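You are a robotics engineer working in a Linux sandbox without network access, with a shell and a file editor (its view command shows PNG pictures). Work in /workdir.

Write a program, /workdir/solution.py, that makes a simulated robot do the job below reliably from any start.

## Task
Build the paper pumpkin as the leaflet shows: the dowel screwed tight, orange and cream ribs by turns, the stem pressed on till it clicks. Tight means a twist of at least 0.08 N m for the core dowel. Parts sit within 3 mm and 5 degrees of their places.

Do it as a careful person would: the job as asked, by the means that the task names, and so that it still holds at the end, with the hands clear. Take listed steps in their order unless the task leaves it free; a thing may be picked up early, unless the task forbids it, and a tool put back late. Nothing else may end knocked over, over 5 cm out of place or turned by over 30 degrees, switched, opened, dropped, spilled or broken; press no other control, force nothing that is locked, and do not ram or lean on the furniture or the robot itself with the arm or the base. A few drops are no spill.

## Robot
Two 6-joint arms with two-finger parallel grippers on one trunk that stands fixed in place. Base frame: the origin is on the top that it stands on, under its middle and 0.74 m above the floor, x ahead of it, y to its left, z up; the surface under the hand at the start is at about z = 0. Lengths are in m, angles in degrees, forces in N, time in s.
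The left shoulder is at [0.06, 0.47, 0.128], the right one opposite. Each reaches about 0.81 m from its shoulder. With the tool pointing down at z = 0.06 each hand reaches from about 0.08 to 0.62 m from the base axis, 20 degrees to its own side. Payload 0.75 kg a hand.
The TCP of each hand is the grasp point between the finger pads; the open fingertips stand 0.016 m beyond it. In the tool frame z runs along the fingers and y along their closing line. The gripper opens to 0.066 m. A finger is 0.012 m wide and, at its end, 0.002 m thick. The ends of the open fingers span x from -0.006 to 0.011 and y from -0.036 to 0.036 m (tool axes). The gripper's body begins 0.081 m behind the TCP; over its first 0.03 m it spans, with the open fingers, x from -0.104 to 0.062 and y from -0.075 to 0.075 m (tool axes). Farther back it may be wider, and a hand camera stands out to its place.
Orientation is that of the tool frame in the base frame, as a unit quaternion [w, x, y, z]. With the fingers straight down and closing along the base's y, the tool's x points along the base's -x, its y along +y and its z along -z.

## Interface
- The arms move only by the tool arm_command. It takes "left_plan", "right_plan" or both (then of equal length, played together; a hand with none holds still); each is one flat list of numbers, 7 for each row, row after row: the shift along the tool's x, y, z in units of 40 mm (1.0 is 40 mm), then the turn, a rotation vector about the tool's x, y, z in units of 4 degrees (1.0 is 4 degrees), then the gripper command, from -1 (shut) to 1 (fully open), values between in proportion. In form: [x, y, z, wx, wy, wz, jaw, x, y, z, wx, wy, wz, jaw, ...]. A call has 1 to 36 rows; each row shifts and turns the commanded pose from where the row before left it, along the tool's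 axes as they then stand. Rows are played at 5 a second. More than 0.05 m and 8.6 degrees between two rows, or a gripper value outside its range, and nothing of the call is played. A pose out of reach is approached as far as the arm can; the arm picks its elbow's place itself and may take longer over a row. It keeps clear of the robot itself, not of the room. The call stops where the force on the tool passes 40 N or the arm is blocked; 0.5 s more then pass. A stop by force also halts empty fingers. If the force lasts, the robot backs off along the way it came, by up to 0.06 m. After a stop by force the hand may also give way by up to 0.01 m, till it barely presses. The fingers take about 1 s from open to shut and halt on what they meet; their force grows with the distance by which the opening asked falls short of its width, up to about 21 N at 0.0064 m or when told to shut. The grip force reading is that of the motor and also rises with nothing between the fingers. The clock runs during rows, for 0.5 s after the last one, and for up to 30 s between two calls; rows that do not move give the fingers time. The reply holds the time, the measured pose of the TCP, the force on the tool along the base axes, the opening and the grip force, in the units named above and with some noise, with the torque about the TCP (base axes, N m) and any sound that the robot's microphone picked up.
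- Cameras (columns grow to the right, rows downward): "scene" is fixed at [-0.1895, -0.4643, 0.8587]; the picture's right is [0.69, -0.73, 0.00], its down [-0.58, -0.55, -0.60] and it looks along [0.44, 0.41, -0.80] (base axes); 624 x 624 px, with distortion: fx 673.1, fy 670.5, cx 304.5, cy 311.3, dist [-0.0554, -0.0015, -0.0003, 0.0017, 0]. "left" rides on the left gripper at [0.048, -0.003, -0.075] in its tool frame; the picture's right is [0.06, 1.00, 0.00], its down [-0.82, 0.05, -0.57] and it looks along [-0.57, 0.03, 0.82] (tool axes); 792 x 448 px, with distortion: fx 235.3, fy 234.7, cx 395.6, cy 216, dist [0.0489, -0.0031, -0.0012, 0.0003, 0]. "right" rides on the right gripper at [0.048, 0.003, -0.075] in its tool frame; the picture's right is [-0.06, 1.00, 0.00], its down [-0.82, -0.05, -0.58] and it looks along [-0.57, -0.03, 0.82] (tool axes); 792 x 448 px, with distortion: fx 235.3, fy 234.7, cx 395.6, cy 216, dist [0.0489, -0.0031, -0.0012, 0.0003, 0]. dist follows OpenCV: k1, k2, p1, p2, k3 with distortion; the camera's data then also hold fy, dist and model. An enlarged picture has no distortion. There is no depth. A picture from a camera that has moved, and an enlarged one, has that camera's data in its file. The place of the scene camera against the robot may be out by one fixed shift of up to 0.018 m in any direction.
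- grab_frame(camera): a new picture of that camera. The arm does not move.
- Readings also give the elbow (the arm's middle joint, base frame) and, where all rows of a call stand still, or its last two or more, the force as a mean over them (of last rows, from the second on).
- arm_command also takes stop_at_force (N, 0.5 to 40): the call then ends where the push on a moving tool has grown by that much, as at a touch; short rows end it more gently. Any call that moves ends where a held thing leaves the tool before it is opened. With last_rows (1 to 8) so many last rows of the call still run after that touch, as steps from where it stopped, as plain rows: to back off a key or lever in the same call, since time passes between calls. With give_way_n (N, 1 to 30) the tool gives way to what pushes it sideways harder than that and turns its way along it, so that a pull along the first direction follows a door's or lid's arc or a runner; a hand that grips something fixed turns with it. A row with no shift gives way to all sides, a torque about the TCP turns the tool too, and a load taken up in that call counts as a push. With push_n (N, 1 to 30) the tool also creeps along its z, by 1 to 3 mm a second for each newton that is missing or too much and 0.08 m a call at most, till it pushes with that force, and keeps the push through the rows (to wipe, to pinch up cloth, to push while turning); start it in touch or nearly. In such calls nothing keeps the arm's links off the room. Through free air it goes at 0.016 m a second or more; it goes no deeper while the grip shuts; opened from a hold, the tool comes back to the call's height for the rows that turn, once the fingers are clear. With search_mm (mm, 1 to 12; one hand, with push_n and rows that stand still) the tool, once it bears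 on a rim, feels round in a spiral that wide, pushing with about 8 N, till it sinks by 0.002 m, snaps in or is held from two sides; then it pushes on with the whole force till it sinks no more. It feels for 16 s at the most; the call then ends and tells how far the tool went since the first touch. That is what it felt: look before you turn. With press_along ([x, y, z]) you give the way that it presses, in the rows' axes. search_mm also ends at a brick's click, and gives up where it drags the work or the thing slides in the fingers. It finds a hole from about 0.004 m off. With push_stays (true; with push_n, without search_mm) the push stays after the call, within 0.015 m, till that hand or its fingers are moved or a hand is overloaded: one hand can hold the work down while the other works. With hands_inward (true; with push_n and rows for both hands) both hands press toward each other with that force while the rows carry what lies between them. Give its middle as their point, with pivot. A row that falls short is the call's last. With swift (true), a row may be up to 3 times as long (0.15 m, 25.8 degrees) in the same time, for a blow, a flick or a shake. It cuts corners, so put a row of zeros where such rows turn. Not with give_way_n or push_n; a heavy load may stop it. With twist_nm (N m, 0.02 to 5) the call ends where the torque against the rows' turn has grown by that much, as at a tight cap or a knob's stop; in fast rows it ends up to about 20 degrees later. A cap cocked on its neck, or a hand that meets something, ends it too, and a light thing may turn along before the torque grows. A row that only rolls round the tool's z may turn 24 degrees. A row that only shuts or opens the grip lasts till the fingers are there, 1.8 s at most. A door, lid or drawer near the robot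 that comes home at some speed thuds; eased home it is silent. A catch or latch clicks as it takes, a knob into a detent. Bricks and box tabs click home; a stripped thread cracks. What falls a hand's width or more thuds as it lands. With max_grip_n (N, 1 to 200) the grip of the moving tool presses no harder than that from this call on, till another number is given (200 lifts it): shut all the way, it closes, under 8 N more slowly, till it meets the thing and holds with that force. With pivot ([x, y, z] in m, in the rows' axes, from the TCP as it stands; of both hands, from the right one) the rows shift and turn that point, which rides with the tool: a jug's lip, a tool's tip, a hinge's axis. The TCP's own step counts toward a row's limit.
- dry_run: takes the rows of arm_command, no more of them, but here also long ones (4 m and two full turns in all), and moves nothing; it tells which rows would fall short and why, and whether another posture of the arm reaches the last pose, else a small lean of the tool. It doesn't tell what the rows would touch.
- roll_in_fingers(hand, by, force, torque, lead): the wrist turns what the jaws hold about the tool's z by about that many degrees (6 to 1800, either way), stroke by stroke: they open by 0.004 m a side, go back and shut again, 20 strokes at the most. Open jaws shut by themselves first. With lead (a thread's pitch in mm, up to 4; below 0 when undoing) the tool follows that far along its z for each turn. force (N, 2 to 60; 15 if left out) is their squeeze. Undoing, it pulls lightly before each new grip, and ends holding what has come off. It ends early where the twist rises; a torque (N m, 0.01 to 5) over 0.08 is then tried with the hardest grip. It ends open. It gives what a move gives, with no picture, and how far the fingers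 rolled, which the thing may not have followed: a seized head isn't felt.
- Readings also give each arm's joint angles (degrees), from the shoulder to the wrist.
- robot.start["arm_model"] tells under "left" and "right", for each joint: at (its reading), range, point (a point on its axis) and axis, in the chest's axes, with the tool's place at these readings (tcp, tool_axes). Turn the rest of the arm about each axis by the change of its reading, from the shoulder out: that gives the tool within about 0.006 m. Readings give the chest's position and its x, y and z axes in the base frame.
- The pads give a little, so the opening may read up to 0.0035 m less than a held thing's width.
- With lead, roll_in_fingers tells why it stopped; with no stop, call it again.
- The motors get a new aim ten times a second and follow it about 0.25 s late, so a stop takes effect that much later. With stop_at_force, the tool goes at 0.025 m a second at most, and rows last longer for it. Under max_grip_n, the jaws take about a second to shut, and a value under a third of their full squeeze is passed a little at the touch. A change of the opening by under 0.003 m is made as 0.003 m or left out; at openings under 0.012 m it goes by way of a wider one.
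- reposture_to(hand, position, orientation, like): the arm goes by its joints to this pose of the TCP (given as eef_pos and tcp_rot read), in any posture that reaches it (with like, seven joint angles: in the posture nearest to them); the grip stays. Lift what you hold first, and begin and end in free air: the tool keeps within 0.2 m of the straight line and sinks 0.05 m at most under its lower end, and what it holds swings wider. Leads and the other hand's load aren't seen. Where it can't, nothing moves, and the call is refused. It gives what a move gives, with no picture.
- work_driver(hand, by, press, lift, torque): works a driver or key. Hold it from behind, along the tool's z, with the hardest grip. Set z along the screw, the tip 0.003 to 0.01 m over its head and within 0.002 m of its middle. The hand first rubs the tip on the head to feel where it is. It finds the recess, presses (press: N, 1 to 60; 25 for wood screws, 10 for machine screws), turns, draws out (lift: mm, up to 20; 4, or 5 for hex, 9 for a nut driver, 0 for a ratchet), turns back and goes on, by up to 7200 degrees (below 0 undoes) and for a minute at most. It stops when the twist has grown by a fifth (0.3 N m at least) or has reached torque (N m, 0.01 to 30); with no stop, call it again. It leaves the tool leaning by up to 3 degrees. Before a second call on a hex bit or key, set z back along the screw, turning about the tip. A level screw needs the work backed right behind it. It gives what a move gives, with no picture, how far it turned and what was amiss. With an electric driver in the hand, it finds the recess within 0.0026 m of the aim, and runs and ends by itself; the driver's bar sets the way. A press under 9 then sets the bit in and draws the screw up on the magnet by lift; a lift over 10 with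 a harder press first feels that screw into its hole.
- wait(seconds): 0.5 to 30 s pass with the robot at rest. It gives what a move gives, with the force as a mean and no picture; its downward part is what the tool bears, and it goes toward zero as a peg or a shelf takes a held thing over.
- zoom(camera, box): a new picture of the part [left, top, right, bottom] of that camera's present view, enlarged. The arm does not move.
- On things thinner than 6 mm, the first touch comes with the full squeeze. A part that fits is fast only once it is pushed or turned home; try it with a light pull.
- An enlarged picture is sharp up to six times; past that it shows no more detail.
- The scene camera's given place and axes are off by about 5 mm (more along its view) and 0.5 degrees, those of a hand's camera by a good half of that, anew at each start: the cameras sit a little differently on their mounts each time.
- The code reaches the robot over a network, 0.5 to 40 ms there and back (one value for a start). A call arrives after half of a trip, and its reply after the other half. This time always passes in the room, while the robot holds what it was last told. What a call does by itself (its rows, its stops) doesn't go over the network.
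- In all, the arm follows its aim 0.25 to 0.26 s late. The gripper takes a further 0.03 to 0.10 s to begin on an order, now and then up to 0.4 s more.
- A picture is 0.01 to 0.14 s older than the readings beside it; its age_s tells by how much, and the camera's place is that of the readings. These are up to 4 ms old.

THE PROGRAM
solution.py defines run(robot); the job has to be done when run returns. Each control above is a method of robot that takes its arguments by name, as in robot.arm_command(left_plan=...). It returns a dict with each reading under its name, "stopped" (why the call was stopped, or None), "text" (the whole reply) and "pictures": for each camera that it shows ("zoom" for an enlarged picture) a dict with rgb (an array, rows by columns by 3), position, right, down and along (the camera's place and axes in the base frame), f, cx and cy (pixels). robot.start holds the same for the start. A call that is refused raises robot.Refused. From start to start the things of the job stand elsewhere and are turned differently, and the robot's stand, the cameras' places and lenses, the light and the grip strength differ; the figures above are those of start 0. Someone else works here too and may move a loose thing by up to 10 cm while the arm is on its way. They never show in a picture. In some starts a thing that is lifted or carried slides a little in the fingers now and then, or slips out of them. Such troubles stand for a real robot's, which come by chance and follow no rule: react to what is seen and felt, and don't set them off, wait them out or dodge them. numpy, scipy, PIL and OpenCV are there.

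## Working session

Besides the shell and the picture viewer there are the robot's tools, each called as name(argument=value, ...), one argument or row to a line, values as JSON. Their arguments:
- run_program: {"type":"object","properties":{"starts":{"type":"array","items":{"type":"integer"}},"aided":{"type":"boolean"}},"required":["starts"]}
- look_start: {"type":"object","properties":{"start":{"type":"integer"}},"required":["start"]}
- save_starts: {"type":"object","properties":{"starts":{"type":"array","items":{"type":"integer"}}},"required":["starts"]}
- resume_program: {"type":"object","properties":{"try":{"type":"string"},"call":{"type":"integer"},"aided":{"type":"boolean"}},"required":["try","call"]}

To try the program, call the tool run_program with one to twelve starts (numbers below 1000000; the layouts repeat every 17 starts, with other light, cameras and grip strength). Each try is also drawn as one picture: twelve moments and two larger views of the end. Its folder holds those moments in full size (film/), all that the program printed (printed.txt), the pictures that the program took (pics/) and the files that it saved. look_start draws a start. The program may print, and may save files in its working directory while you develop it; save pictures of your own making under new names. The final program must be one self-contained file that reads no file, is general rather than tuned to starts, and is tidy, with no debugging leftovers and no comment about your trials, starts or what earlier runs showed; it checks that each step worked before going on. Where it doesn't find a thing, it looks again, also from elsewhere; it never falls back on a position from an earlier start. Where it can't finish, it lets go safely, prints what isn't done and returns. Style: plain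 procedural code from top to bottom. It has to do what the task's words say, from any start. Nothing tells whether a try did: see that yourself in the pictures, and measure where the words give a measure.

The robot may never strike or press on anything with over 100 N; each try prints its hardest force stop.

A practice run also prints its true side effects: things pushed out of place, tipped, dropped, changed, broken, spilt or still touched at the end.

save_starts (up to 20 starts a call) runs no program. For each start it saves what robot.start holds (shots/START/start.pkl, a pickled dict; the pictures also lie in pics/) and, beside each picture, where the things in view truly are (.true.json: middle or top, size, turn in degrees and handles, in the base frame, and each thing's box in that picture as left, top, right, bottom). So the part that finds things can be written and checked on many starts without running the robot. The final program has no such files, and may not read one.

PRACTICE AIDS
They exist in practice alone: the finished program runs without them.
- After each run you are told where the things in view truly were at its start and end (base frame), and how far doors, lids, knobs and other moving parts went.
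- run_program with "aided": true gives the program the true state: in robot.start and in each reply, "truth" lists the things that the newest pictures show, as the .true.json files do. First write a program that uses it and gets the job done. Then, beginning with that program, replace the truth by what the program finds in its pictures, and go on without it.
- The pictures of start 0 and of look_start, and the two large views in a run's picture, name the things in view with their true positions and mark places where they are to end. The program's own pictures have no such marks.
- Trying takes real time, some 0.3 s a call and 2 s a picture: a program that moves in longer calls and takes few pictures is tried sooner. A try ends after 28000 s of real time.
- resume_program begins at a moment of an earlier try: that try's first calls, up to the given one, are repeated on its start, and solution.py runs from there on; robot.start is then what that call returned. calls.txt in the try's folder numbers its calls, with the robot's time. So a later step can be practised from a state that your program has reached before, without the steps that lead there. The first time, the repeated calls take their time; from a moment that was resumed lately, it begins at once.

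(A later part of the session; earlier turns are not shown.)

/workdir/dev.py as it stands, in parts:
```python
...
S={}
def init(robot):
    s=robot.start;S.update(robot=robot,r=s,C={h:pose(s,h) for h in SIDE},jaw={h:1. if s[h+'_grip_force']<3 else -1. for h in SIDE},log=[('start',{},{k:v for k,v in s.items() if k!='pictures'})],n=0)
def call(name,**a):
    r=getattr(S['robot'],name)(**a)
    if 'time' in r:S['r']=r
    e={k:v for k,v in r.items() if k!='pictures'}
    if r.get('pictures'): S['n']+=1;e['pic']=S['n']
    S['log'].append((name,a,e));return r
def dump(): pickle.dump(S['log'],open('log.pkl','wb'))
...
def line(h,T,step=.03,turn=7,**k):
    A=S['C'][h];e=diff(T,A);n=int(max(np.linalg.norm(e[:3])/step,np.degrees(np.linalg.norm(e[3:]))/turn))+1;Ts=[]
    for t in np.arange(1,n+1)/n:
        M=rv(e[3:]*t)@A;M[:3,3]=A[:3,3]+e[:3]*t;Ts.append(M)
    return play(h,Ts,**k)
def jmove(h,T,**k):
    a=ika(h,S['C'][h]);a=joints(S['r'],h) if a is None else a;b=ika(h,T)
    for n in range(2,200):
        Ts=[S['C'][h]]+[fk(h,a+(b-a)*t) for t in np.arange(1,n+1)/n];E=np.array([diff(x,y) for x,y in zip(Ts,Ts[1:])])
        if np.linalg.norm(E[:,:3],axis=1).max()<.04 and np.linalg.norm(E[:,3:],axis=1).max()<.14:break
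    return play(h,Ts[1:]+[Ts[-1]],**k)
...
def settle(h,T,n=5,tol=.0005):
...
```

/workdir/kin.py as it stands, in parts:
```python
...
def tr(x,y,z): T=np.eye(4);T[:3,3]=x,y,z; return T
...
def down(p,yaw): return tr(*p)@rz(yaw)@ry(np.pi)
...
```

View /workdir/v/a.png

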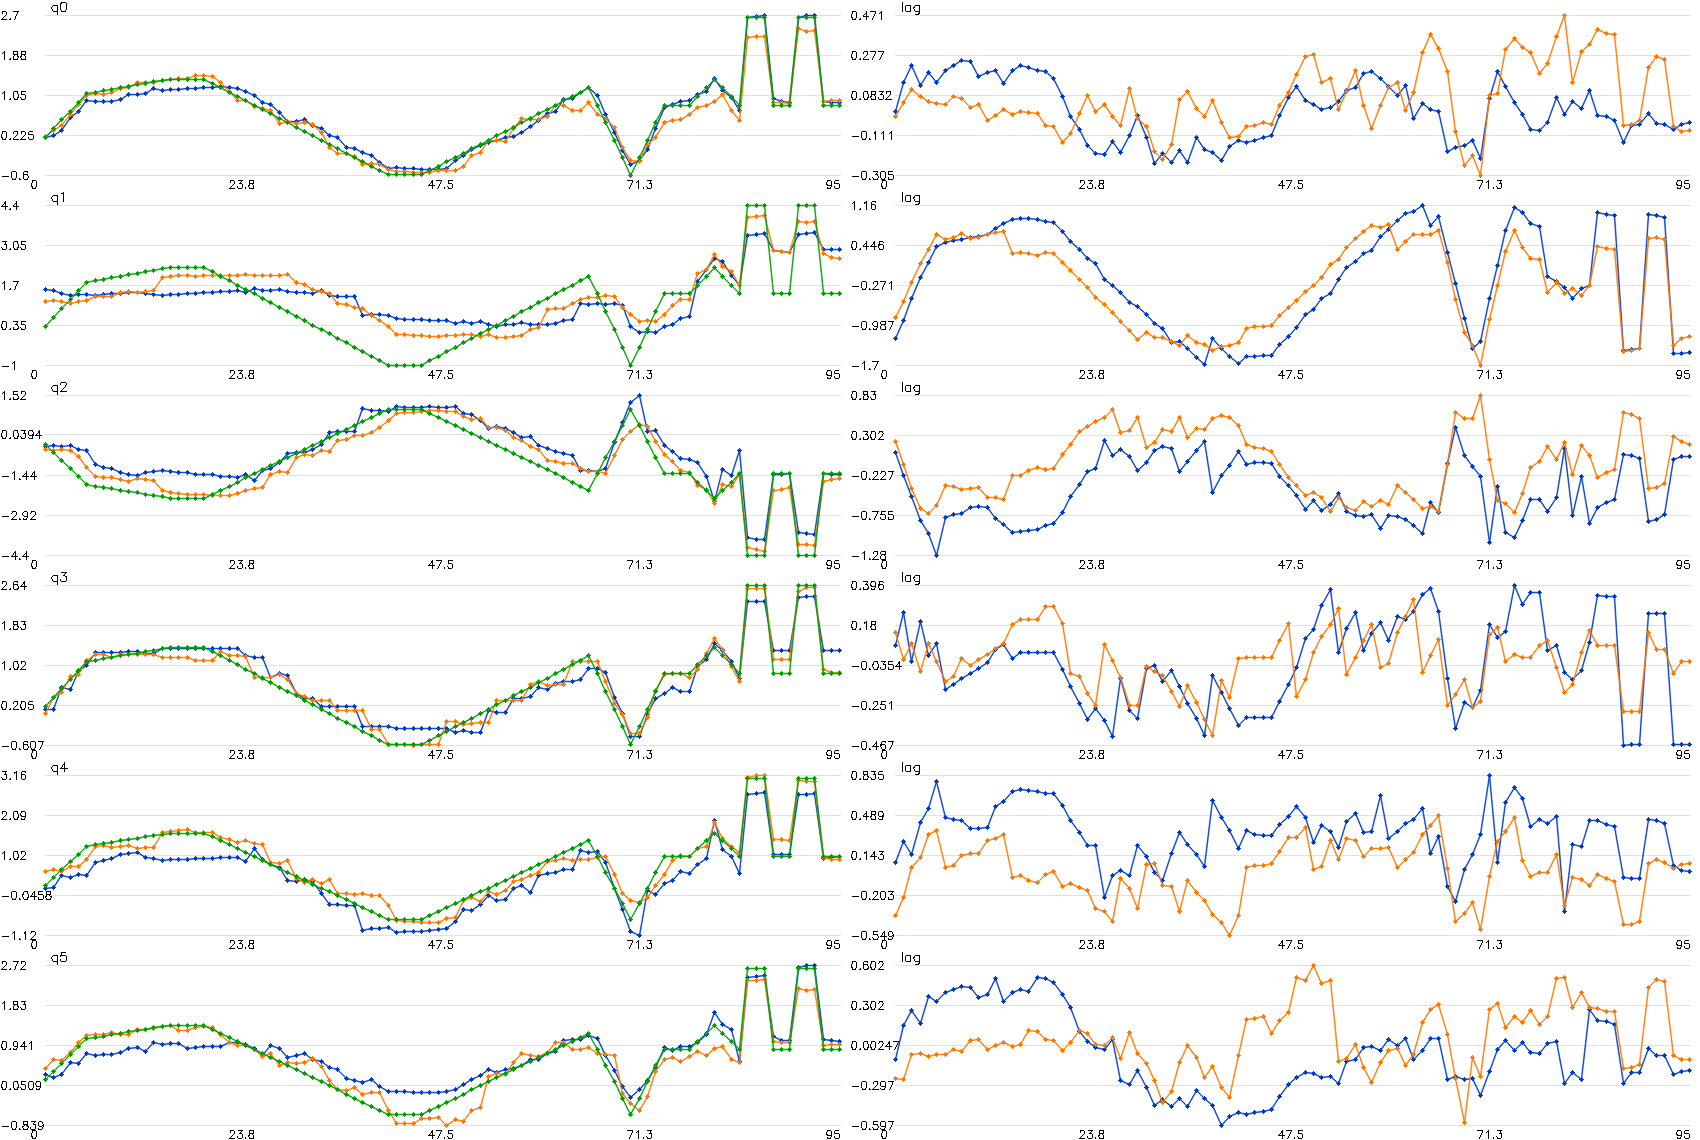

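```bash
cd /workdir; ls; cat kin.py; cat dev.py
```

```text
__pycache__
an1.py
an10.py
an2.py
an3.py
an4.py
an5.py
an6.py
an7.py
an8.py
an9.py
cam.py
dev.py
kin.py
models.py
mont.py
pics
plot.py
runs
shots
solution.py
start0
v
vis.py
import numpy as np
from scipy.spatial.transform import Rotation as Rot
np.set_printoptions(precision=2,suppress=True,linewidth=200)
SIDE={'left':1,'right':-1}
def rx(a): c,s=np.cos(a),np.sin(a); return np.array([[1,0,0,0],[0,c,-s,0],[0,s,c,0],[0,0,0,1.]])
def ry(a): c,s=np.cos(a),np.sin(a); return np.array([[c,0,s,0],[0,1,0,0],[-s,0,c,0],[0,0,0,1.]])
def rz(a): c,s=np.cos(a),np.sin(a); return np.array([[c,-s,0,0],[s,c,0,0],[0,0,1,0],[0,0,0,1.]])
def tr(x,y,z): T=np.eye(4);T[:3,3]=x,y,z; return T
def frames(h,q):
    a=tr(.06,.47*SIDE[h],.128)@rz(q[0]); b=a@ry(q[1]); c=b@tr(.06,0,.3)@ry(q[2]-np.pi/2)
    d=c@tr(.3,0,0)@rx(q[3]); e=d@ry(q[4]); f=e@rx(q[5])
    return a,b,c,d,e,f,f@tr(.1998,0,0)@ry(np.pi/2)
def fk(h,q): return frames(h,q)[-1]
def jac(h,q):
    F=frames(h,q);p=F[-1][:3,3];J=np.zeros((6,6))
    for i,k in enumerate((2,1,1,0,1,0)):
        a=F[i][:3,k];J[:3,i]=np.cross(a,p-F[i][:3,3]);J[3:,i]=a
    return J
def joints(r,h):
    q=np.radians(np.delete(r[h+'_joint angles'],2)); s=-SIDE[h]
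    return q*np.array([s,1,1,s,1,s])
def pose(r,h):
    T=np.eye(4); q=r[h+'_tcp_rot']; T[:3,:3]=Rot.from_quat([q[1],q[2],q[3],q[0]]).as_matrix(); T[:3,3]=r[h+'_eef_pos']; return T
def diff(A,B): return np.r_[A[:3,3]-B[:3,3],Rot.from_matrix(A[:3,:3]@B[:3,:3].T).as_rotvec()]
def ik(h,T,q):
    q=q.copy()
    for i in range(30):
        e=diff(T,fk(h,q));J=jac(h,q);q+=np.linalg.solve(J.T@J+1e-7*np.eye(6),J.T@e)
        if abs(e).max()<1e-7:break
    return q
def ika(h,T,q5=0.):
    w=T[:3,3]-.1998*T[:3,2]-[.06,.47*SIDE[h],.128];r=np.hypot(w[0],w[1]);d=np.hypot(r,w[2]);L=np.hypot(.06,.3);o=np.arctan2(.06,.3)
    if d>.595 or d<.15: return None
    q0=np.arctan2(w[1],w[0]);bend=np.arccos((d*d-L*L-.09)/(2*L*.3))
    q1=np.arctan2(r,w[2])-np.arctan2(.3*np.sin(bend),L+.3*np.cos(bend))-o;q2=bend+o
    M=(rz(q0)@ry(q1+q2-np.pi/2)).T@T@ry(-np.pi/2)
    q4=np.arccos(np.clip(M[0,0],-1,1));q3=np.arctan2(M[1,0],-M[2,0]);q5=np.arctan2(M[0,1],M[0,2])
    return np.array([q0,q1,q2,q3,q4,q5])
def ok(q): return q is not None and np.all(np.degrees(q)>[-170,-100,10,-170,15,-170]) and np.all(np.degrees(q)<[170,68,170,170,123,170])
def down(p,yaw): return tr(*p)@rz(yaw)@ry(np.pi)
def rv(v): T=np.eye(4);T[:3,:3]=Rot.from_rotvec(v).as_matrix();return T
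from kin import *
import pickle,time
S={}
def init(robot):
    s=robot.start;S.update(robot=robot,r=s,C={h:pose(s,h) for h in SIDE},jaw={h:1. if s[h+'_grip_force']<3 else -1. for h in SIDE},log=[('start',{},{k:v for k,v in s.items() if k!='pictures'})],n=0)
def call(name,**a):
    r=getattr(S['robot'],name)(**a)
    if 'time' in r:S['r']=r
    e={k:v for k,v in r.items() if k!='pictures'}
    if r.get('pictures'): S['n']+=1;e['pic']=S['n']
    S['log'].append((name,a,e));return r
def dump(): pickle.dump(S['log'],open('log.pkl','wb'))
def play(h,Ts,jaw=None,**k):
    if jaw is not None:S['jaw'][h]=jaw
    for i in range(0,len(Ts),36):
        rows=[]
        for T in Ts[i:i+36]:
            D=np.linalg.inv(S['C'][h])@T;rows+=[*D[:3,3]/.04,*np.degrees(Rot.from_matrix(D[:3,:3]).as_rotvec())/4,S['jaw'][h]];S['C'][h]=T
        r=call('arm_command',**{h+'_plan':[float(x) for x in rows]},**k)
        if r['stopped']: print('STOP',r['stopped']);S['C'][h]=pose(r,h);break
    return r
def line(h,T,step=.03,turn=7,**k):
    A=S['C'][h];e=diff(T,A);n=int(max(np.linalg.norm(e[:3])/step,np.degrees(np.linalg.norm(e[3:]))/turn))+1;Ts=[]
    for t in np.arange(1,n+1)/n:
        M=rv(e[3:]*t)@A;M[:3,3]=A[:3,3]+e[:3]*t;Ts.append(M)
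    return play(h,Ts,**k)
def jmove(h,T,**k):
    a=ika(h,S['C'][h]);a=joints(S['r'],h) if a is None else a;b=ika(h,T)
    for n in range(2,200):
        Ts=[S['C'][h]]+[fk(h,a+(b-a)*t) for t in np.arange(1,n+1)/n];E=np.array([diff(x,y) for x,y in zip(Ts,Ts[1:])])
        if np.linalg.norm(E[:,:3],axis=1).max()<.04 and np.linalg.norm(E[:,3:],axis=1).max()<.14:break
    return play(h,Ts[1:]+[Ts[-1]],**k)
from cam import *
DB=np.radians([.35,.85,.65,.3,.45,.2])
def settle(h,T,n=5,tol=.0005):
    qt=ika(h,T)
    for i in range(n):
        M=pose(S['r'],h);e=diff(T,M)
        if np.linalg.norm(e[:3])<tol and np.linalg.norm(e[3:])<.005:break
        q=ik(h,M,joints(S['r'],h));qc=ik(h,S['C'][h],q);d=qt-q
        new=np.where(abs(d)<.001,qc,qt+DB*np.sign(d));new=np.where((qc-q)*np.sign(d)>DB,qc+d,new)
        play(h,[fk(h,new)]*2)
    print('settle',i,diff(T,pose(S['r'],h))*1e3)
def zoomat(X,half=45,cam='scene'):
    u=proj(S['robot'].start['pictures'][cam],X);u=np.clip(u,half,623-half);r=call('zoom',camera=cam,box=[int(v) for v in(*(u-half),*(u+half))]);print('zoom',len(S['log'])-1,X);return r
def wj(w): return w/.033-1
def grip(h,j,**k):
    r=play(h,[S['C'][h]],jaw=j,**k);print('grip',j,r[h+'_gripper_width'],r[h+'_grip_force'])
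```

```bash
cd /workdir; cat cam.py vis.py models.py mont.py plot.py
```

```text
import numpy as np, cv2, json
def campose(p):
    T=np.eye(4);U,_,V=np.linalg.svd(np.column_stack([p['right'],p['down'],p['along']]));T[:3,:3]=U@V;T[:3,3]=p['position'];return T
def proj(p,X,T=None):
    T=campose(p) if T is None else T
    c=(np.asarray(X,float)-T[:3,3])@T[:3,:3];x=c[...,0]/c[...,2];y=c[...,1]/c[...,2]
    k1,k2,p1,p2,k3=p.get('dist',[0]*5);r=x*x+y*y;g=1+k1*r+k2*r*r
    return np.stack([p['f']*(x*g+2*p1*x*y+p2*(r+2*x*x))+p['cx'],p.get('fy',p['f'])*(y*g+p1*(r+2*y*y)+2*p2*x*y)+p['cy']],-1)
def ray(p,uv,T=None):
    T=campose(p) if T is None else T
    K=np.array([[p['f'],0,p['cx']],[0,p.get('fy',p['f']),p['cy']],[0,0,1]])
    n=cv2.undistortPointsIter(np.asarray(uv,float).reshape(-1,1,2),K,np.array(p.get('dist',[0]*5),float),None,None,(3,30,1e-9)).reshape(-1,2)
    d=np.c_[n,np.ones(len(n))]@T[:3,:3].T;return T[:3,3],d/np.linalg.norm(d,axis=1)[:,None]
def onz(p,uv,z,T=None):
    o,d=ray(p,uv,T);return o+d*((z-o[2])/d[:,2])[:,None]
def load(base):
    p=json.load(open(base+'.json'));p['rgb']=cv2.imread(base+'.png')[...,::-1].copy();return p
def rectify(p,O,U,V,w,h,T=None):
    j,i=np.meshgrid(np.arange(w),np.arange(h));X=np.array(O)+j[...,None]*np.array(U)+i[...,None]*np.array(V)
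    uv=proj(p,X,T).astype(np.float32);return cv2.remap(p['rgb'],uv[...,0],uv[...,1],cv2.INTER_CUBIC)
from kin import *
from cam import *
MM=1e-3
def circle(r,n=48,x=0): a=np.arange(n)*2*np.pi/n;return np.c_[x+r*np.cos(a),r*np.sin(a)]
def edge_rows(a,b,n1,n2,sharp,step):
    L=np.linalg.norm(b-a);n=max(1,round(L/step));t=(np.arange(n)+.5)/n
    return np.c_[(a+t[:,None]*(b-a))*MM,np.tile([*(b-a)/L,*n1,*n2,sharp,L/n*MM],(n,1))]
def prism(poly,z0,z1,step=2.,hole=False,foot=True):
    poly=np.array(poly,float);d=np.roll(poly,-1,0)-poly;N=np.c_[d[:,1],-d[:,0],0*d[:,0]]/np.linalg.norm(d,axis=1)[:,None];up=np.array([0,0,1.]);R=[]
    for i in range(len(poly)):
        a,b=poly[i],poly[i]+d[i]
        R.append(edge_rows(np.r_[a,z1],np.r_[b,z1],up,up if hole else N[i],1,step))
        if hole:continue
        if foot:R.append(edge_rows(np.r_[b,z0],np.r_[a,z0],-up,N[i],1,step))
        R.append(edge_rows(np.r_[a,z0],np.r_[a,z1],N[i-1],N[i],N[i-1]@N[i]<.7,step))
    return np.vstack(R)
def solid(poly,z0,z1,shrink=.15):
    from scipy.spatial import ConvexHull
    E=ConvexHull(poly).equations
    return np.vstack([np.c_[E[:,:2],0*E[:,0],(E[:,2]+shrink)*MM],[0,0,1,(shrink-z1)*MM],[0,0,-1,(shrink+z0)*MM]])
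def moved(T,shape):
    E=shape[0].copy();R=T[:3,:3]
    for i in(0,3,6,9):E[:,i:i+3]=E[:,i:i+3]@R.T
    E[:,:3]+=T[:3,3];return E,[s@np.linalg.inv(T) for s in shape[1]]
def join(*shapes): return np.vstack([s[0] for s in shapes]),[x for s in shapes for x in s[1]]
def block(poly,z0,z1,**k): return prism(poly,z0,z1,**k),[solid(np.array(poly)[::3 if len(poly)>40 else 1],z0,z1)]
def opening(poly,z,step=2.): return prism(poly,z,z,step,hole=True),[]
def hidden(eye,P,solids):
    out=np.zeros(len(P),bool)
    for s in solids:
        a=s[:,:3]@eye+s[:,3];b=P@s[:,:3].T+s[:,3]
        k=np.flatnonzero(~((a>0)&(b>0)).any(1))
        if not len(k):continue
        b=b[k];t=a/(a-b+1e-12)
        out[k]|=np.where(a>0,t,0).max(1)<np.where(b>0,t,1).min(1)
    return out
def visible(E,eye,solids):
    v=eye-E[:,:3];f1=(v*E[:,6:9]).sum(1)>0;f2=(v*E[:,9:12]).sum(1)>0
    k=np.flatnonzero((f1!=f2)|(f1&(E[:,12]>0)));k=k[~hidden(eye,E[k,:3],solids)]
    return k,(f1[k].astype(int)-f2[k])
def gradients(p):
    if 'gx' not in p:
        g=np.log(cv2.GaussianBlur(p['rgb'].astype(np.float32),(0,0),.7)+40)
        g=g@np.float32([[.33,.33,.33],[1,-1,0],[.5,.5,-1]]).T
        p['gx']=cv2.Scharr(g,-1,1,0,scale=1/32);p['gy']=cv2.Scharr(g,-1,0,1,scale=1/32)
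    return p['gx'],p['gy']
def search(p,uv,n,R,K=4):
    gx,gy=gradients(p);t=np.arange(-R-1,R+2,dtype=np.float32);a=0;b=0;n=n.astype(np.float32);nx=n[:,0,None,None];ny=n[:,1,None,None]
    for o in(-1.5,0,1.5):
        x=(uv[:,:1]+n[:,:1]*t-o*n[:,1:]).astype(np.float32);y=(uv[:,1:]+n[:,1:]*t+o*n[:,:1]).astype(np.float32)
        X=cv2.remap(gx,x,y,cv2.INTER_LINEAR);Y=cv2.remap(gy,x,y,cv2.INTER_LINEAR);a=a+X*nx+Y*ny;b=b+Y*nx-X*ny
    a=np.linalg.norm(a,axis=2)/3;b=np.linalg.norm(b,axis=2)/3
    l,m,r=a[:,:-2],a[:,1:-1],a[:,2:];s=np.where((m>l)&(m>=r),m-1.5*b[:,1:-1],0);off=t[1:-1]+.5*(l-r)/np.minimum(l-2*m+r,-1e-9)
    k=np.argsort(-s,1)[:,:K];return np.take_along_axis(off,k,1),np.take_along_axis(s,k,1)
def samples(p,C,E):
    uv=proj(p,E[:,:3],C);d=proj(p,E[:,:3]+1e-4*E[:,3:6],C)-uv;L=np.linalg.norm(d,axis=1)+1e-12
    return uv,np.c_[d[:,1],-d[:,0]]/L[:,None],L*1e4*E[:,13]
def inview(p,C,P):
    c=(P-C[:3,3])@C[:3,:3];uv=proj(p,P,C);H,W=p['rgb'].shape[:2]
    k=(c[:,2]>.45*np.linalg.norm(c,axis=1))&(uv[:,0]>3)&(uv[:,0]<W-4)&(uv[:,1]>3)&(uv[:,1]<H-4)
    if 'mask' in p: k[k]=p['mask'][uv[k,1].astype(int),uv[k,0].astype(int)]==0
    return k
def dpix(p,C,P,n):
    u=proj(p,P,C);return np.stack([((proj(p,P+1e-5*e,C)-u)*n).sum(1)*1e5 for e in np.eye(3)],1)
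def draw(p,C,shape,im=None,col=(0,255,255),z=1):
    im=cv2.resize(np.clip(p['rgb'][...,::-1]*(200/np.percentile(p['rgb'],97)),0,255).astype(np.uint8),None,fx=z,fy=z,interpolation=cv2.INTER_CUBIC) if im is None else im
    E=shape[0][inview(p,C,shape[0][:,:3])];k,_=visible(E,C[:3,3],shape[1])
    for u in (proj(p,E[k,:3],C)+.5)*z-.5: im[int(round(u[1])),int(round(u[0]))]=col
    return im
from vis import *
BODY=[(13,0),(62,0),(68.9,1.9),(74.4,6.2),(79.3,11.2),(83.3,16.8),(85.9,21.2),(89,29.1),(91.1,37.1),(92,45.3),(92,51.7),(91.2,58.1),(89.4,66),(86.4,73.4),(83.4,79.1),(79.6,84.3),(74,90.1),(68.8,94.1),(63.1,97.3),(57,99.5),(51,100.7),(44,101),(37,100.3),(30,98.7),(24,96.3),(13,88.2)]
def rect(x0,x1,y0,y1): return [(x0,y0),(x1,y0),(x1,y1),(x0,y1)]
def rib(body=BODY,t=1.5): return moved(rx(np.pi/2),block(body,-t,t,step=3))
def slot(): return opening([(22.3,-1.),(33,-2.1),(52.7,-2.1),(52.7,2.1),(33,2.1),(22.3,1.)],20)
def plinth(): return join(block(circle(62,120),0,20,step=3),block(circle(2.5,16),20,32),*[moved(rz(k*np.pi/5),slot()) for k in range(10)])
def rack(d=(-115,115,-110,110),**k): return join(block(rect(*d),0,18,step=4),*[moved(tr(0,.043*i,.018),rib(**k)) for i in range(-2,3)])
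def dowel(): return join(block(circle(9,32),0,101),block(circle(4,24),101,129))
def coarse(p,C,shape,R=26):
    E=shape[0][inview({k:v for k,v in p.items() if k!='mask'},C,shape[0][:,:3])];k,_=visible(E,C[:3,3],shape[1]);E=E[k];gx,gy=gradients(p);best=[]
    maps=[]
    for a in np.arange(12)*np.pi/12:
        m=np.clip(np.linalg.norm(gx*np.cos(a)+gy*np.sin(a),axis=2)-1.5*np.linalg.norm(gy*np.cos(a)-gx*np.sin(a),axis=2),0,.05)*(p['mask']==0)
        maps.append(np.pad(cv2.GaussianBlur(m,(0,0),1.5),R+60))
    for roll in np.radians([-4,-2,0,2,4]):
        C2=C@rz(roll);uv,n,w=samples(p,C2,E);b=np.round(np.arctan2(n[:,1],n[:,0])/(np.pi/12)).astype(int)%12;sc=0
        for (u,v),i,x in zip(np.round(uv).astype(int)+60,b,w): sc=sc+maps[i][v:v+2*R+1,u:u+2*R+1]*min(x,5)
        j,i=np.unravel_index(sc.argmax(),sc.shape);best.append((sc.max(),C2@ry(-(i-R)/p['f']/1.15)@rx((j-R)/p['f']/1.2)))
    return max(best,key=lambda a:a[0])[1]
def refine(p,C,shape,Rs=(10,6,4,3,2)):
    for R in Rs:
        k0=np.flatnonzero(inview(p,C,shape[0][:,:3]));k,_=visible(shape[0][k0],C[:3,3],shape[1]);k=k0[k];E=shape[0][k];uv,n,L=samples(p,C,E);off,s=search(p,uv,n,R)
        for sig in(R/2,R/3,R/4,R/5):
            d=((proj(p,E[:,:3],C)-uv)*n).sum(1);r=off-d[:,None];w=np.clip(s-.004,0,.05)/.05/(1+(r/sig)**2)**2;j=w.argmax(1);a=np.arange(len(j));r=r[a,j];w=w[a,j]*np.minimum(L,4)/4
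            g=dpix(p,C,E[:,:3],n);J=-np.c_[g,np.cross(E[:,:3]-C[:3,3],g)];H=J.T@(J*w[:,None]);x=np.linalg.solve(H+np.diag([1e5]*3+[1e3]*3)*sig**2,J.T@(w*r))
            C=tr(*(C[:3,3]+x[:3]))@rv(x[3:])@tr(*-C[:3,3])@C
    return C,dict(k=k,uv=uv+n*off[a,j][:,None],n=n,w=w,r=r,H=H,q=(w>.05).mean())
import sys
from PIL import Image
def mont(files,out,cols=2,scale=1.0):
    ims=[Image.open(f).convert('RGB') for f in files]
    w=max(i.width for i in ims);h=max(i.height for i in ims)
    rows=(len(ims)+cols-1)//cols
    M=Image.new('RGB',(w*cols,h*rows))
    for k,i in enumerate(ims): M.paste(i,((k%cols)*w,(k//cols)*h))
    if scale!=1: M=M.resize((int(M.width*scale),int(M.height*scale)),Image.LANCZOS)
    M.save(out)
if __name__=='__main__':
    mont(sys.argv[4:],sys.argv[1],int(sys.argv[2]),float(sys.argv[3]))
import numpy as np, cv2
COL=[(200,60,0),(0,120,255),(0,160,0),(0,0,200),(160,0,160),(120,120,0)]
def panel(series,title='',w=500,h=180,line=True):
    im=np.full((h,w,3),255,np.uint8)
    S=[(np.arange(len(s)),np.asarray(s,float)) if not isinstance(s,tuple) else (np.asarray(s[0],float),np.asarray(s[1],float)) for s in series]
    S=[s for s in S if len(s[0])]
    x0=min(np.nanmin(s[0]) for s in S);x1=max(np.nanmax(s[0]) for s in S)+1e-9;y0=min(np.nanmin(s[1]) for s in S);y1=max(np.nanmax(s[1]) for s in S)+1e-9
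    P=lambda x,y:(int(45+(x-x0)/(x1-x0)*(w-55)),int(h-15-(y-y0)/(y1-y0)*(h-30)))
    for y in np.linspace(y0,y1,5): cv2.line(im,P(x0,y),P(x1,y),(225,)*3);cv2.putText(im,f'{y:.3g}',(0,P(x0,y)[1]+4),0,.38,(0,0,0))
    for x in np.linspace(x0,x1,5): cv2.putText(im,f'{x:.3g}',(P(x,y0)[0]-15,h-2),0,.38,(0,0,0))
    for k,(X,Y) in enumerate(S):
        p=[P(x,y) for x,y in zip(X,Y) if np.isfinite(y)]
        if line: cv2.polylines(im,[np.int32(p)],False,COL[k%6],1,cv2.LINE_AA)
        for a in p: cv2.circle(im,a,2,COL[k%6],-1)
    cv2.putText(im,title,(50,11),0,.45,(0,0,0));return im
def grid(ps,cols,out):
    ps=list(ps)
    while len(ps)%cols: ps.append(np.full_like(ps[0],255))
    cv2.imwrite(out,np.vstack([np.hstack(ps[i:i+cols]) for i in range(0,len(ps),cols)]))
```

View /workdir/start0/pics/000_scene.png

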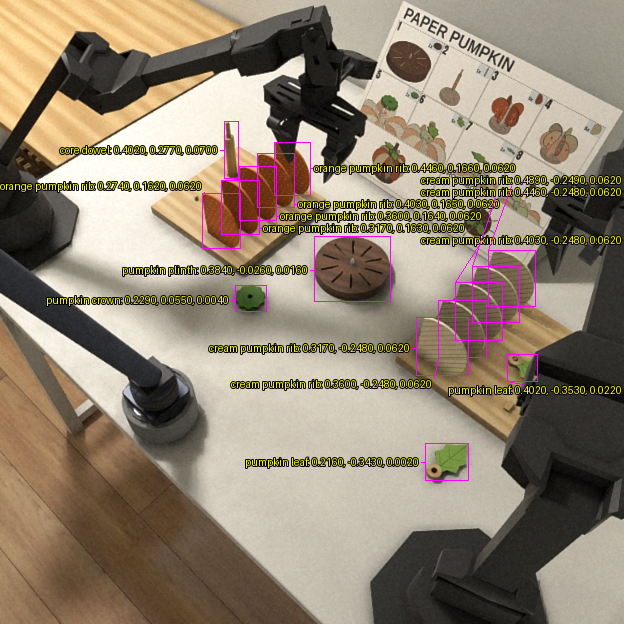

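```bash
cd /workdir; cat > solution.py <<'E'
import sys; sys.path.insert(0,'/workdir')
from dev import *
def run(robot):
    init(robot)
    t={x['name']:x for x in robot.start['truth']}
    c=np.array(t['pumpkin plinth']['centre']);print(t['pumpkin plinth'])
    line('left',down([.25,.3,.26],0))
    h='right';S['jaw'][h]=-1
    jmove(h,down([c[0]+.0,c[1]-.095,.2],0))
    line(h,down([c[0]+.0,c[1]-.095,.03],0),step=.015)
    settle(h,down([c[0]+.0,c[1]-.095,.028],0))
    call('grab_frame',camera=h)
    for i in range(10):
        r=line(h,tr(0,.01,0)@S['C'][h],step=.005);print(r['right_eef_pos'],r['right_ft_force'])
    r=call('grab_frame',camera=h);print([x for x in r['truth'] if 'plinth' in x['name']])
    line(h,tr(0,-.01,0)@S['C'][h]);line(h,tr(0,0,.2)@S['C'][h])
    dump()
E
```

```text
(no output)
```

run_program(
  starts=[2],
  aided=true,
)

```text
start 2: the program ran to its end; ended at 25 s after 22 calls; force stops 2, the hardest at 44 N; side effects: none; picture: runs/008_start2/film.png
truly, at the start (base frame, m): pumpkin plinth middle [0.3, -0.072, 0.016], turned -87.0 degrees; orange pumpkin rib middle [0.237, 0.158, 0.062], turned -90.0 degrees; cream pumpkin rib middle [0.237, -0.248, 0.062], turned -90.0 degrees; orange pumpkin rib middle [0.28, 0.158, 0.062], turned -90.0 degrees; cream pumpkin rib middle [0.28, -0.248, 0.062], turned -90.0 degrees; orange pumpkin rib middle [0.323, 0.158, 0.062], turned -90.0 degrees; cream pumpkin rib middle [0.323, -0.248, 0.062], turned -90.0 degrees; orange pumpkin rib middle [0.366, 0.158, 0.062], turned -90.0 degrees; cream pumpkin rib middle [0.366, -0.248, 0.062], turned -90.0 degrees; orange pumpkin rib middle [0.409, 0.158, 0.062], turned -90.0 degrees; cream pumpkin rib middle [0.409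, -0.248, 0.062], turned -90.0 degrees; pumpkin crown middle [0.421, 0.056, 0.004], turned 72.0 degrees; pumpkin leaf middle [0.239, -0.374, 0.022], turned 23.0 degrees; pumpkin leaf middle [0.323, -0.353, 0.022], turned -90.0 degrees; core dowel middle [0.368, 0.27, 0.07], turned 90.0 degrees; pumpkin stem middle [0.413, -0.429, 0.017], turned 143.0 degrees
truly, at the end (base frame, m): pumpkin plinth middle [0.296, -0.076, 0.016], turned -88.0 degrees; orange pumpkin rib middle [0.237, 0.158, 0.062], turned -90.0 degrees; cream pumpkin rib middle [0.237, -0.248, 0.062], turned -90.0 degrees; orange pumpkin rib middle [0.28, 0.158, 0.062], turned -90.0 degrees; cream pumpkin rib middle [0.28, -0.248, 0.062], turned -90.0 degrees; orange pumpkin rib middle [0.323, 0.158, 0.062], turned -90.0 degrees; cream pumpkin rib middle [0.326, -0.249, 0.062], turned -90.0 degrees; orange pumpkin rib middle [0.366, 0.158, 0.062], turned -90.0 degrees; cream pumpkin rib middle [0.366, -0.248, 0.062], turned -90.0 degrees; orange pumpkin rib middle [0.409, 0.158, 0.062], turned -90.0 degrees; cream pumpkin rib middle [0.409, -0.248, 0.062], turned -90.0 degrees; pumpkin crown middle [0.421, 0.056, 0.004], turned 72.0 degrees; pumpkin leaf middle [0.239, -0.374, 0.022], turned 23.0 degrees; pumpkin leaf middle [0.323, -0.353, 0.022], turned -90.0 degrees; core dowel middle [0.368, 0.27, 0.07], turned 90.0 degrees; pumpkin stem middle [0.413, -0.429, 0.017], turned 143.0 degrees
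{'name': 'pumpkin plinth', 'centre': [0.3, -0.072, 0.016], 'size': [0.124, 0.124, 0.032], 'yaw': -87.0, 'tilt': 0, 'foot_top_z': [0.0, 0.032]}
STOP stopped in row 2 (right hand): the force on the tool passed its limit at 40 N (the readings are from after the stop); the commanded pose is now the measured one
STOP stopped in row 2 (right hand): the force on the tool passed its limit at 44 N (the readings are from after the stop); the commanded pose is now the measured one
settle 4 [ -5.8  -1.1 -10.8 -12.   30.  -20. ]
[0.3052, -0.1578, 0.0407] [-5.2, -8.3, -0.1]
[0.306, -0.1479, 0.0404] [-6.2, -8.5, -0.2]
[0.3062, -0.1377, 0.0416] [-5.2, -8.5, -0.1]
[0.3061, -0.1274, 0.0424] [-5.8, -7.9, 0.2]
[0.3062, -0.1179, 0.0425] [-3.6, -8.5, -0.6]
[0.3073, -0.1076, 0.041] [-5.2, -9.0, -1.1]
[0.3067, -0.0979, 0.0409] [-5.9, -8.9, -0.7]
[0.306, -0.0876, 0.0408] [-4.5, -9.5, -0.9]
[0.3069, -0.0789, 0.0411] [-6.2, -11.8, 1.4]
[0.307, -0.0677, 0.0404] [-5.5, -10.5, 0.3]
[{'name': 'pumpkin plinth', 'centre': [0.3, -0.07, 0.016], 'size': [0.124, 0.124, 0.032], 'yaw': -87.0, 'tilt': 0, 'foot_top_z': [0.0, 0.032]}]
```

View /workdir/runs/008_start2/film.png

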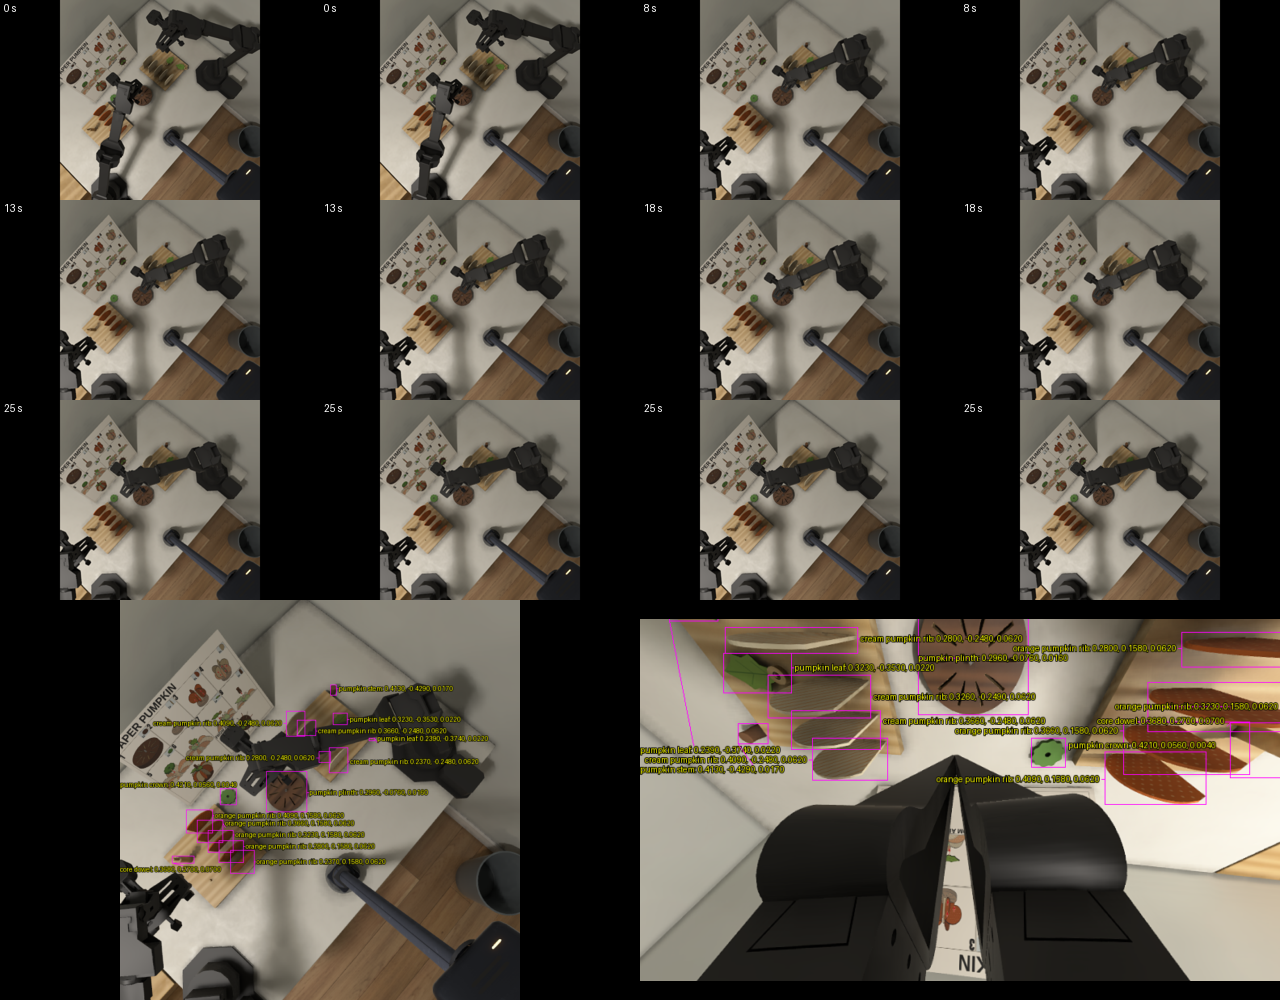

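```bash
cd /workdir; cat > solution.py <<'E'
import sys; sys.path.insert(0,'/workdir')
from dev import *
def run(robot):
    init(robot)
    t={x['name']:x for x in robot.start['truth']}
    c=np.array(t['pumpkin plinth']['centre'])
    line('left',down([.25,.3,.26],0))
    h='right';S['jaw'][h]=-1
    jmove(h,down([c[0]+.09,c[1],.2],0))
    line(h,down([c[0]+.09,c[1],.05],0),step=.015)
    line(h,down([c[0]+.09,c[1],.02],0),step=.005)
    for i in range(6):
        r=line(h,tr(-.02,0,0)@S['C'][h],step=.005);print(r['right_eef_pos'],r['right_ft_force'])
    line(h,tr(.02,0,0)@S['C'][h]);line(h,tr(0,0,.2)@S['C'][h])
    dump()
E
```

```text
(no output)
```

run_program(
  starts=[2],
  aided=true,
)

```text
start 2: the program ran to its end; ended at 22 s after 12 calls; force stops 0; side effects: none; picture: runs/009_start2/film.png
truly, at the start (base frame, m): pumpkin plinth middle [0.3, -0.072, 0.016], turned -87.0 degrees; orange pumpkin rib middle [0.237, 0.158, 0.062], turned -90.0 degrees; cream pumpkin rib middle [0.237, -0.248, 0.062], turned -90.0 degrees; orange pumpkin rib middle [0.28, 0.158, 0.062], turned -90.0 degrees; cream pumpkin rib middle [0.28, -0.248, 0.062], turned -90.0 degrees; orange pumpkin rib middle [0.323, 0.158, 0.062], turned -90.0 degrees; cream pumpkin rib middle [0.323, -0.248, 0.062], turned -90.0 degrees; orange pumpkin rib middle [0.366, 0.158, 0.062], turned -90.0 degrees; cream pumpkin rib middle [0.366, -0.248, 0.062], turned -90.0 degrees; orange pumpkin rib middle [0.409, 0.158, 0.062], turned -90.0 degrees; cream pumpkin rib middle [0.409, -0.248, 0.062], turned -90.0 degrees; pumpkin crown middle [0.421, 0.056, 0.004], turned 72.0 degrees; pumpkin leaf middle [0.239, -0.374, 0.022], turned 23.0 degrees; pumpkin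 leaf middle [0.323, -0.353, 0.022], turned -90.0 degrees; core dowel middle [0.368, 0.27, 0.07], turned 90.0 degrees; pumpkin stem middle [0.413, -0.429, 0.017], turned 143.0 degrees
truly, at the end (base frame, m): pumpkin plinth middle [0.218, -0.076, 0.016], turned -87.0 degrees; orange pumpkin rib middle [0.237, 0.158, 0.062], turned -90.0 degrees; cream pumpkin rib middle [0.237, -0.248, 0.062], turned -90.0 degrees; orange pumpkin rib middle [0.28, 0.158, 0.062], turned -90.0 degrees; cream pumpkin rib middle [0.28, -0.248, 0.062], turned -90.0 degrees; orange pumpkin rib middle [0.323, 0.158, 0.062], turned -90.0 degrees; cream pumpkin rib middle [0.323, -0.248, 0.062], turned -90.0 degrees; orange pumpkin rib middle [0.366, 0.158, 0.062], turned -90.0 degrees; cream pumpkin rib middle [0.366, -0.248, 0.062], turned -90.0 degrees; orange pumpkin rib middle [0.409, 0.158, 0.062], turned -90.0 degrees; cream pumpkin rib middle [0.409, -0.248, 0.062], turned -90.0 degrees; pumpkin crown middle [0.421, 0.056, 0.004], turned 72.0 degrees; pumpkin leaf middle [0.239, -0.374, 0.022], turned 23.0 degrees; pumpkin leaf middle [0.323, -0.353, 0.022], turned -90.0 degrees; core dowel middle [0.368, 0.27, 0.07], turned 90.0 degrees; pumpkin stem middle [0.413, -0.429, 0.017], turned 143.0 degrees
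[0.3818, -0.0746, 0.0196] [14.4, 12.0, 6.3]
[0.3655, -0.0772, 0.0196] [14.8, 11.2, 6.6]
[0.3469, -0.0779, 0.0199] [14.8, 9.4, 6.3]
[0.3264, -0.0781, 0.0199] [15.3, 9.5, 6.3]
[0.307, -0.0779, 0.02] [16.2, 9.0, 6.4]
[0.2889, -0.0771, 0.0201] [14.9, 8.4, 7.5]
```

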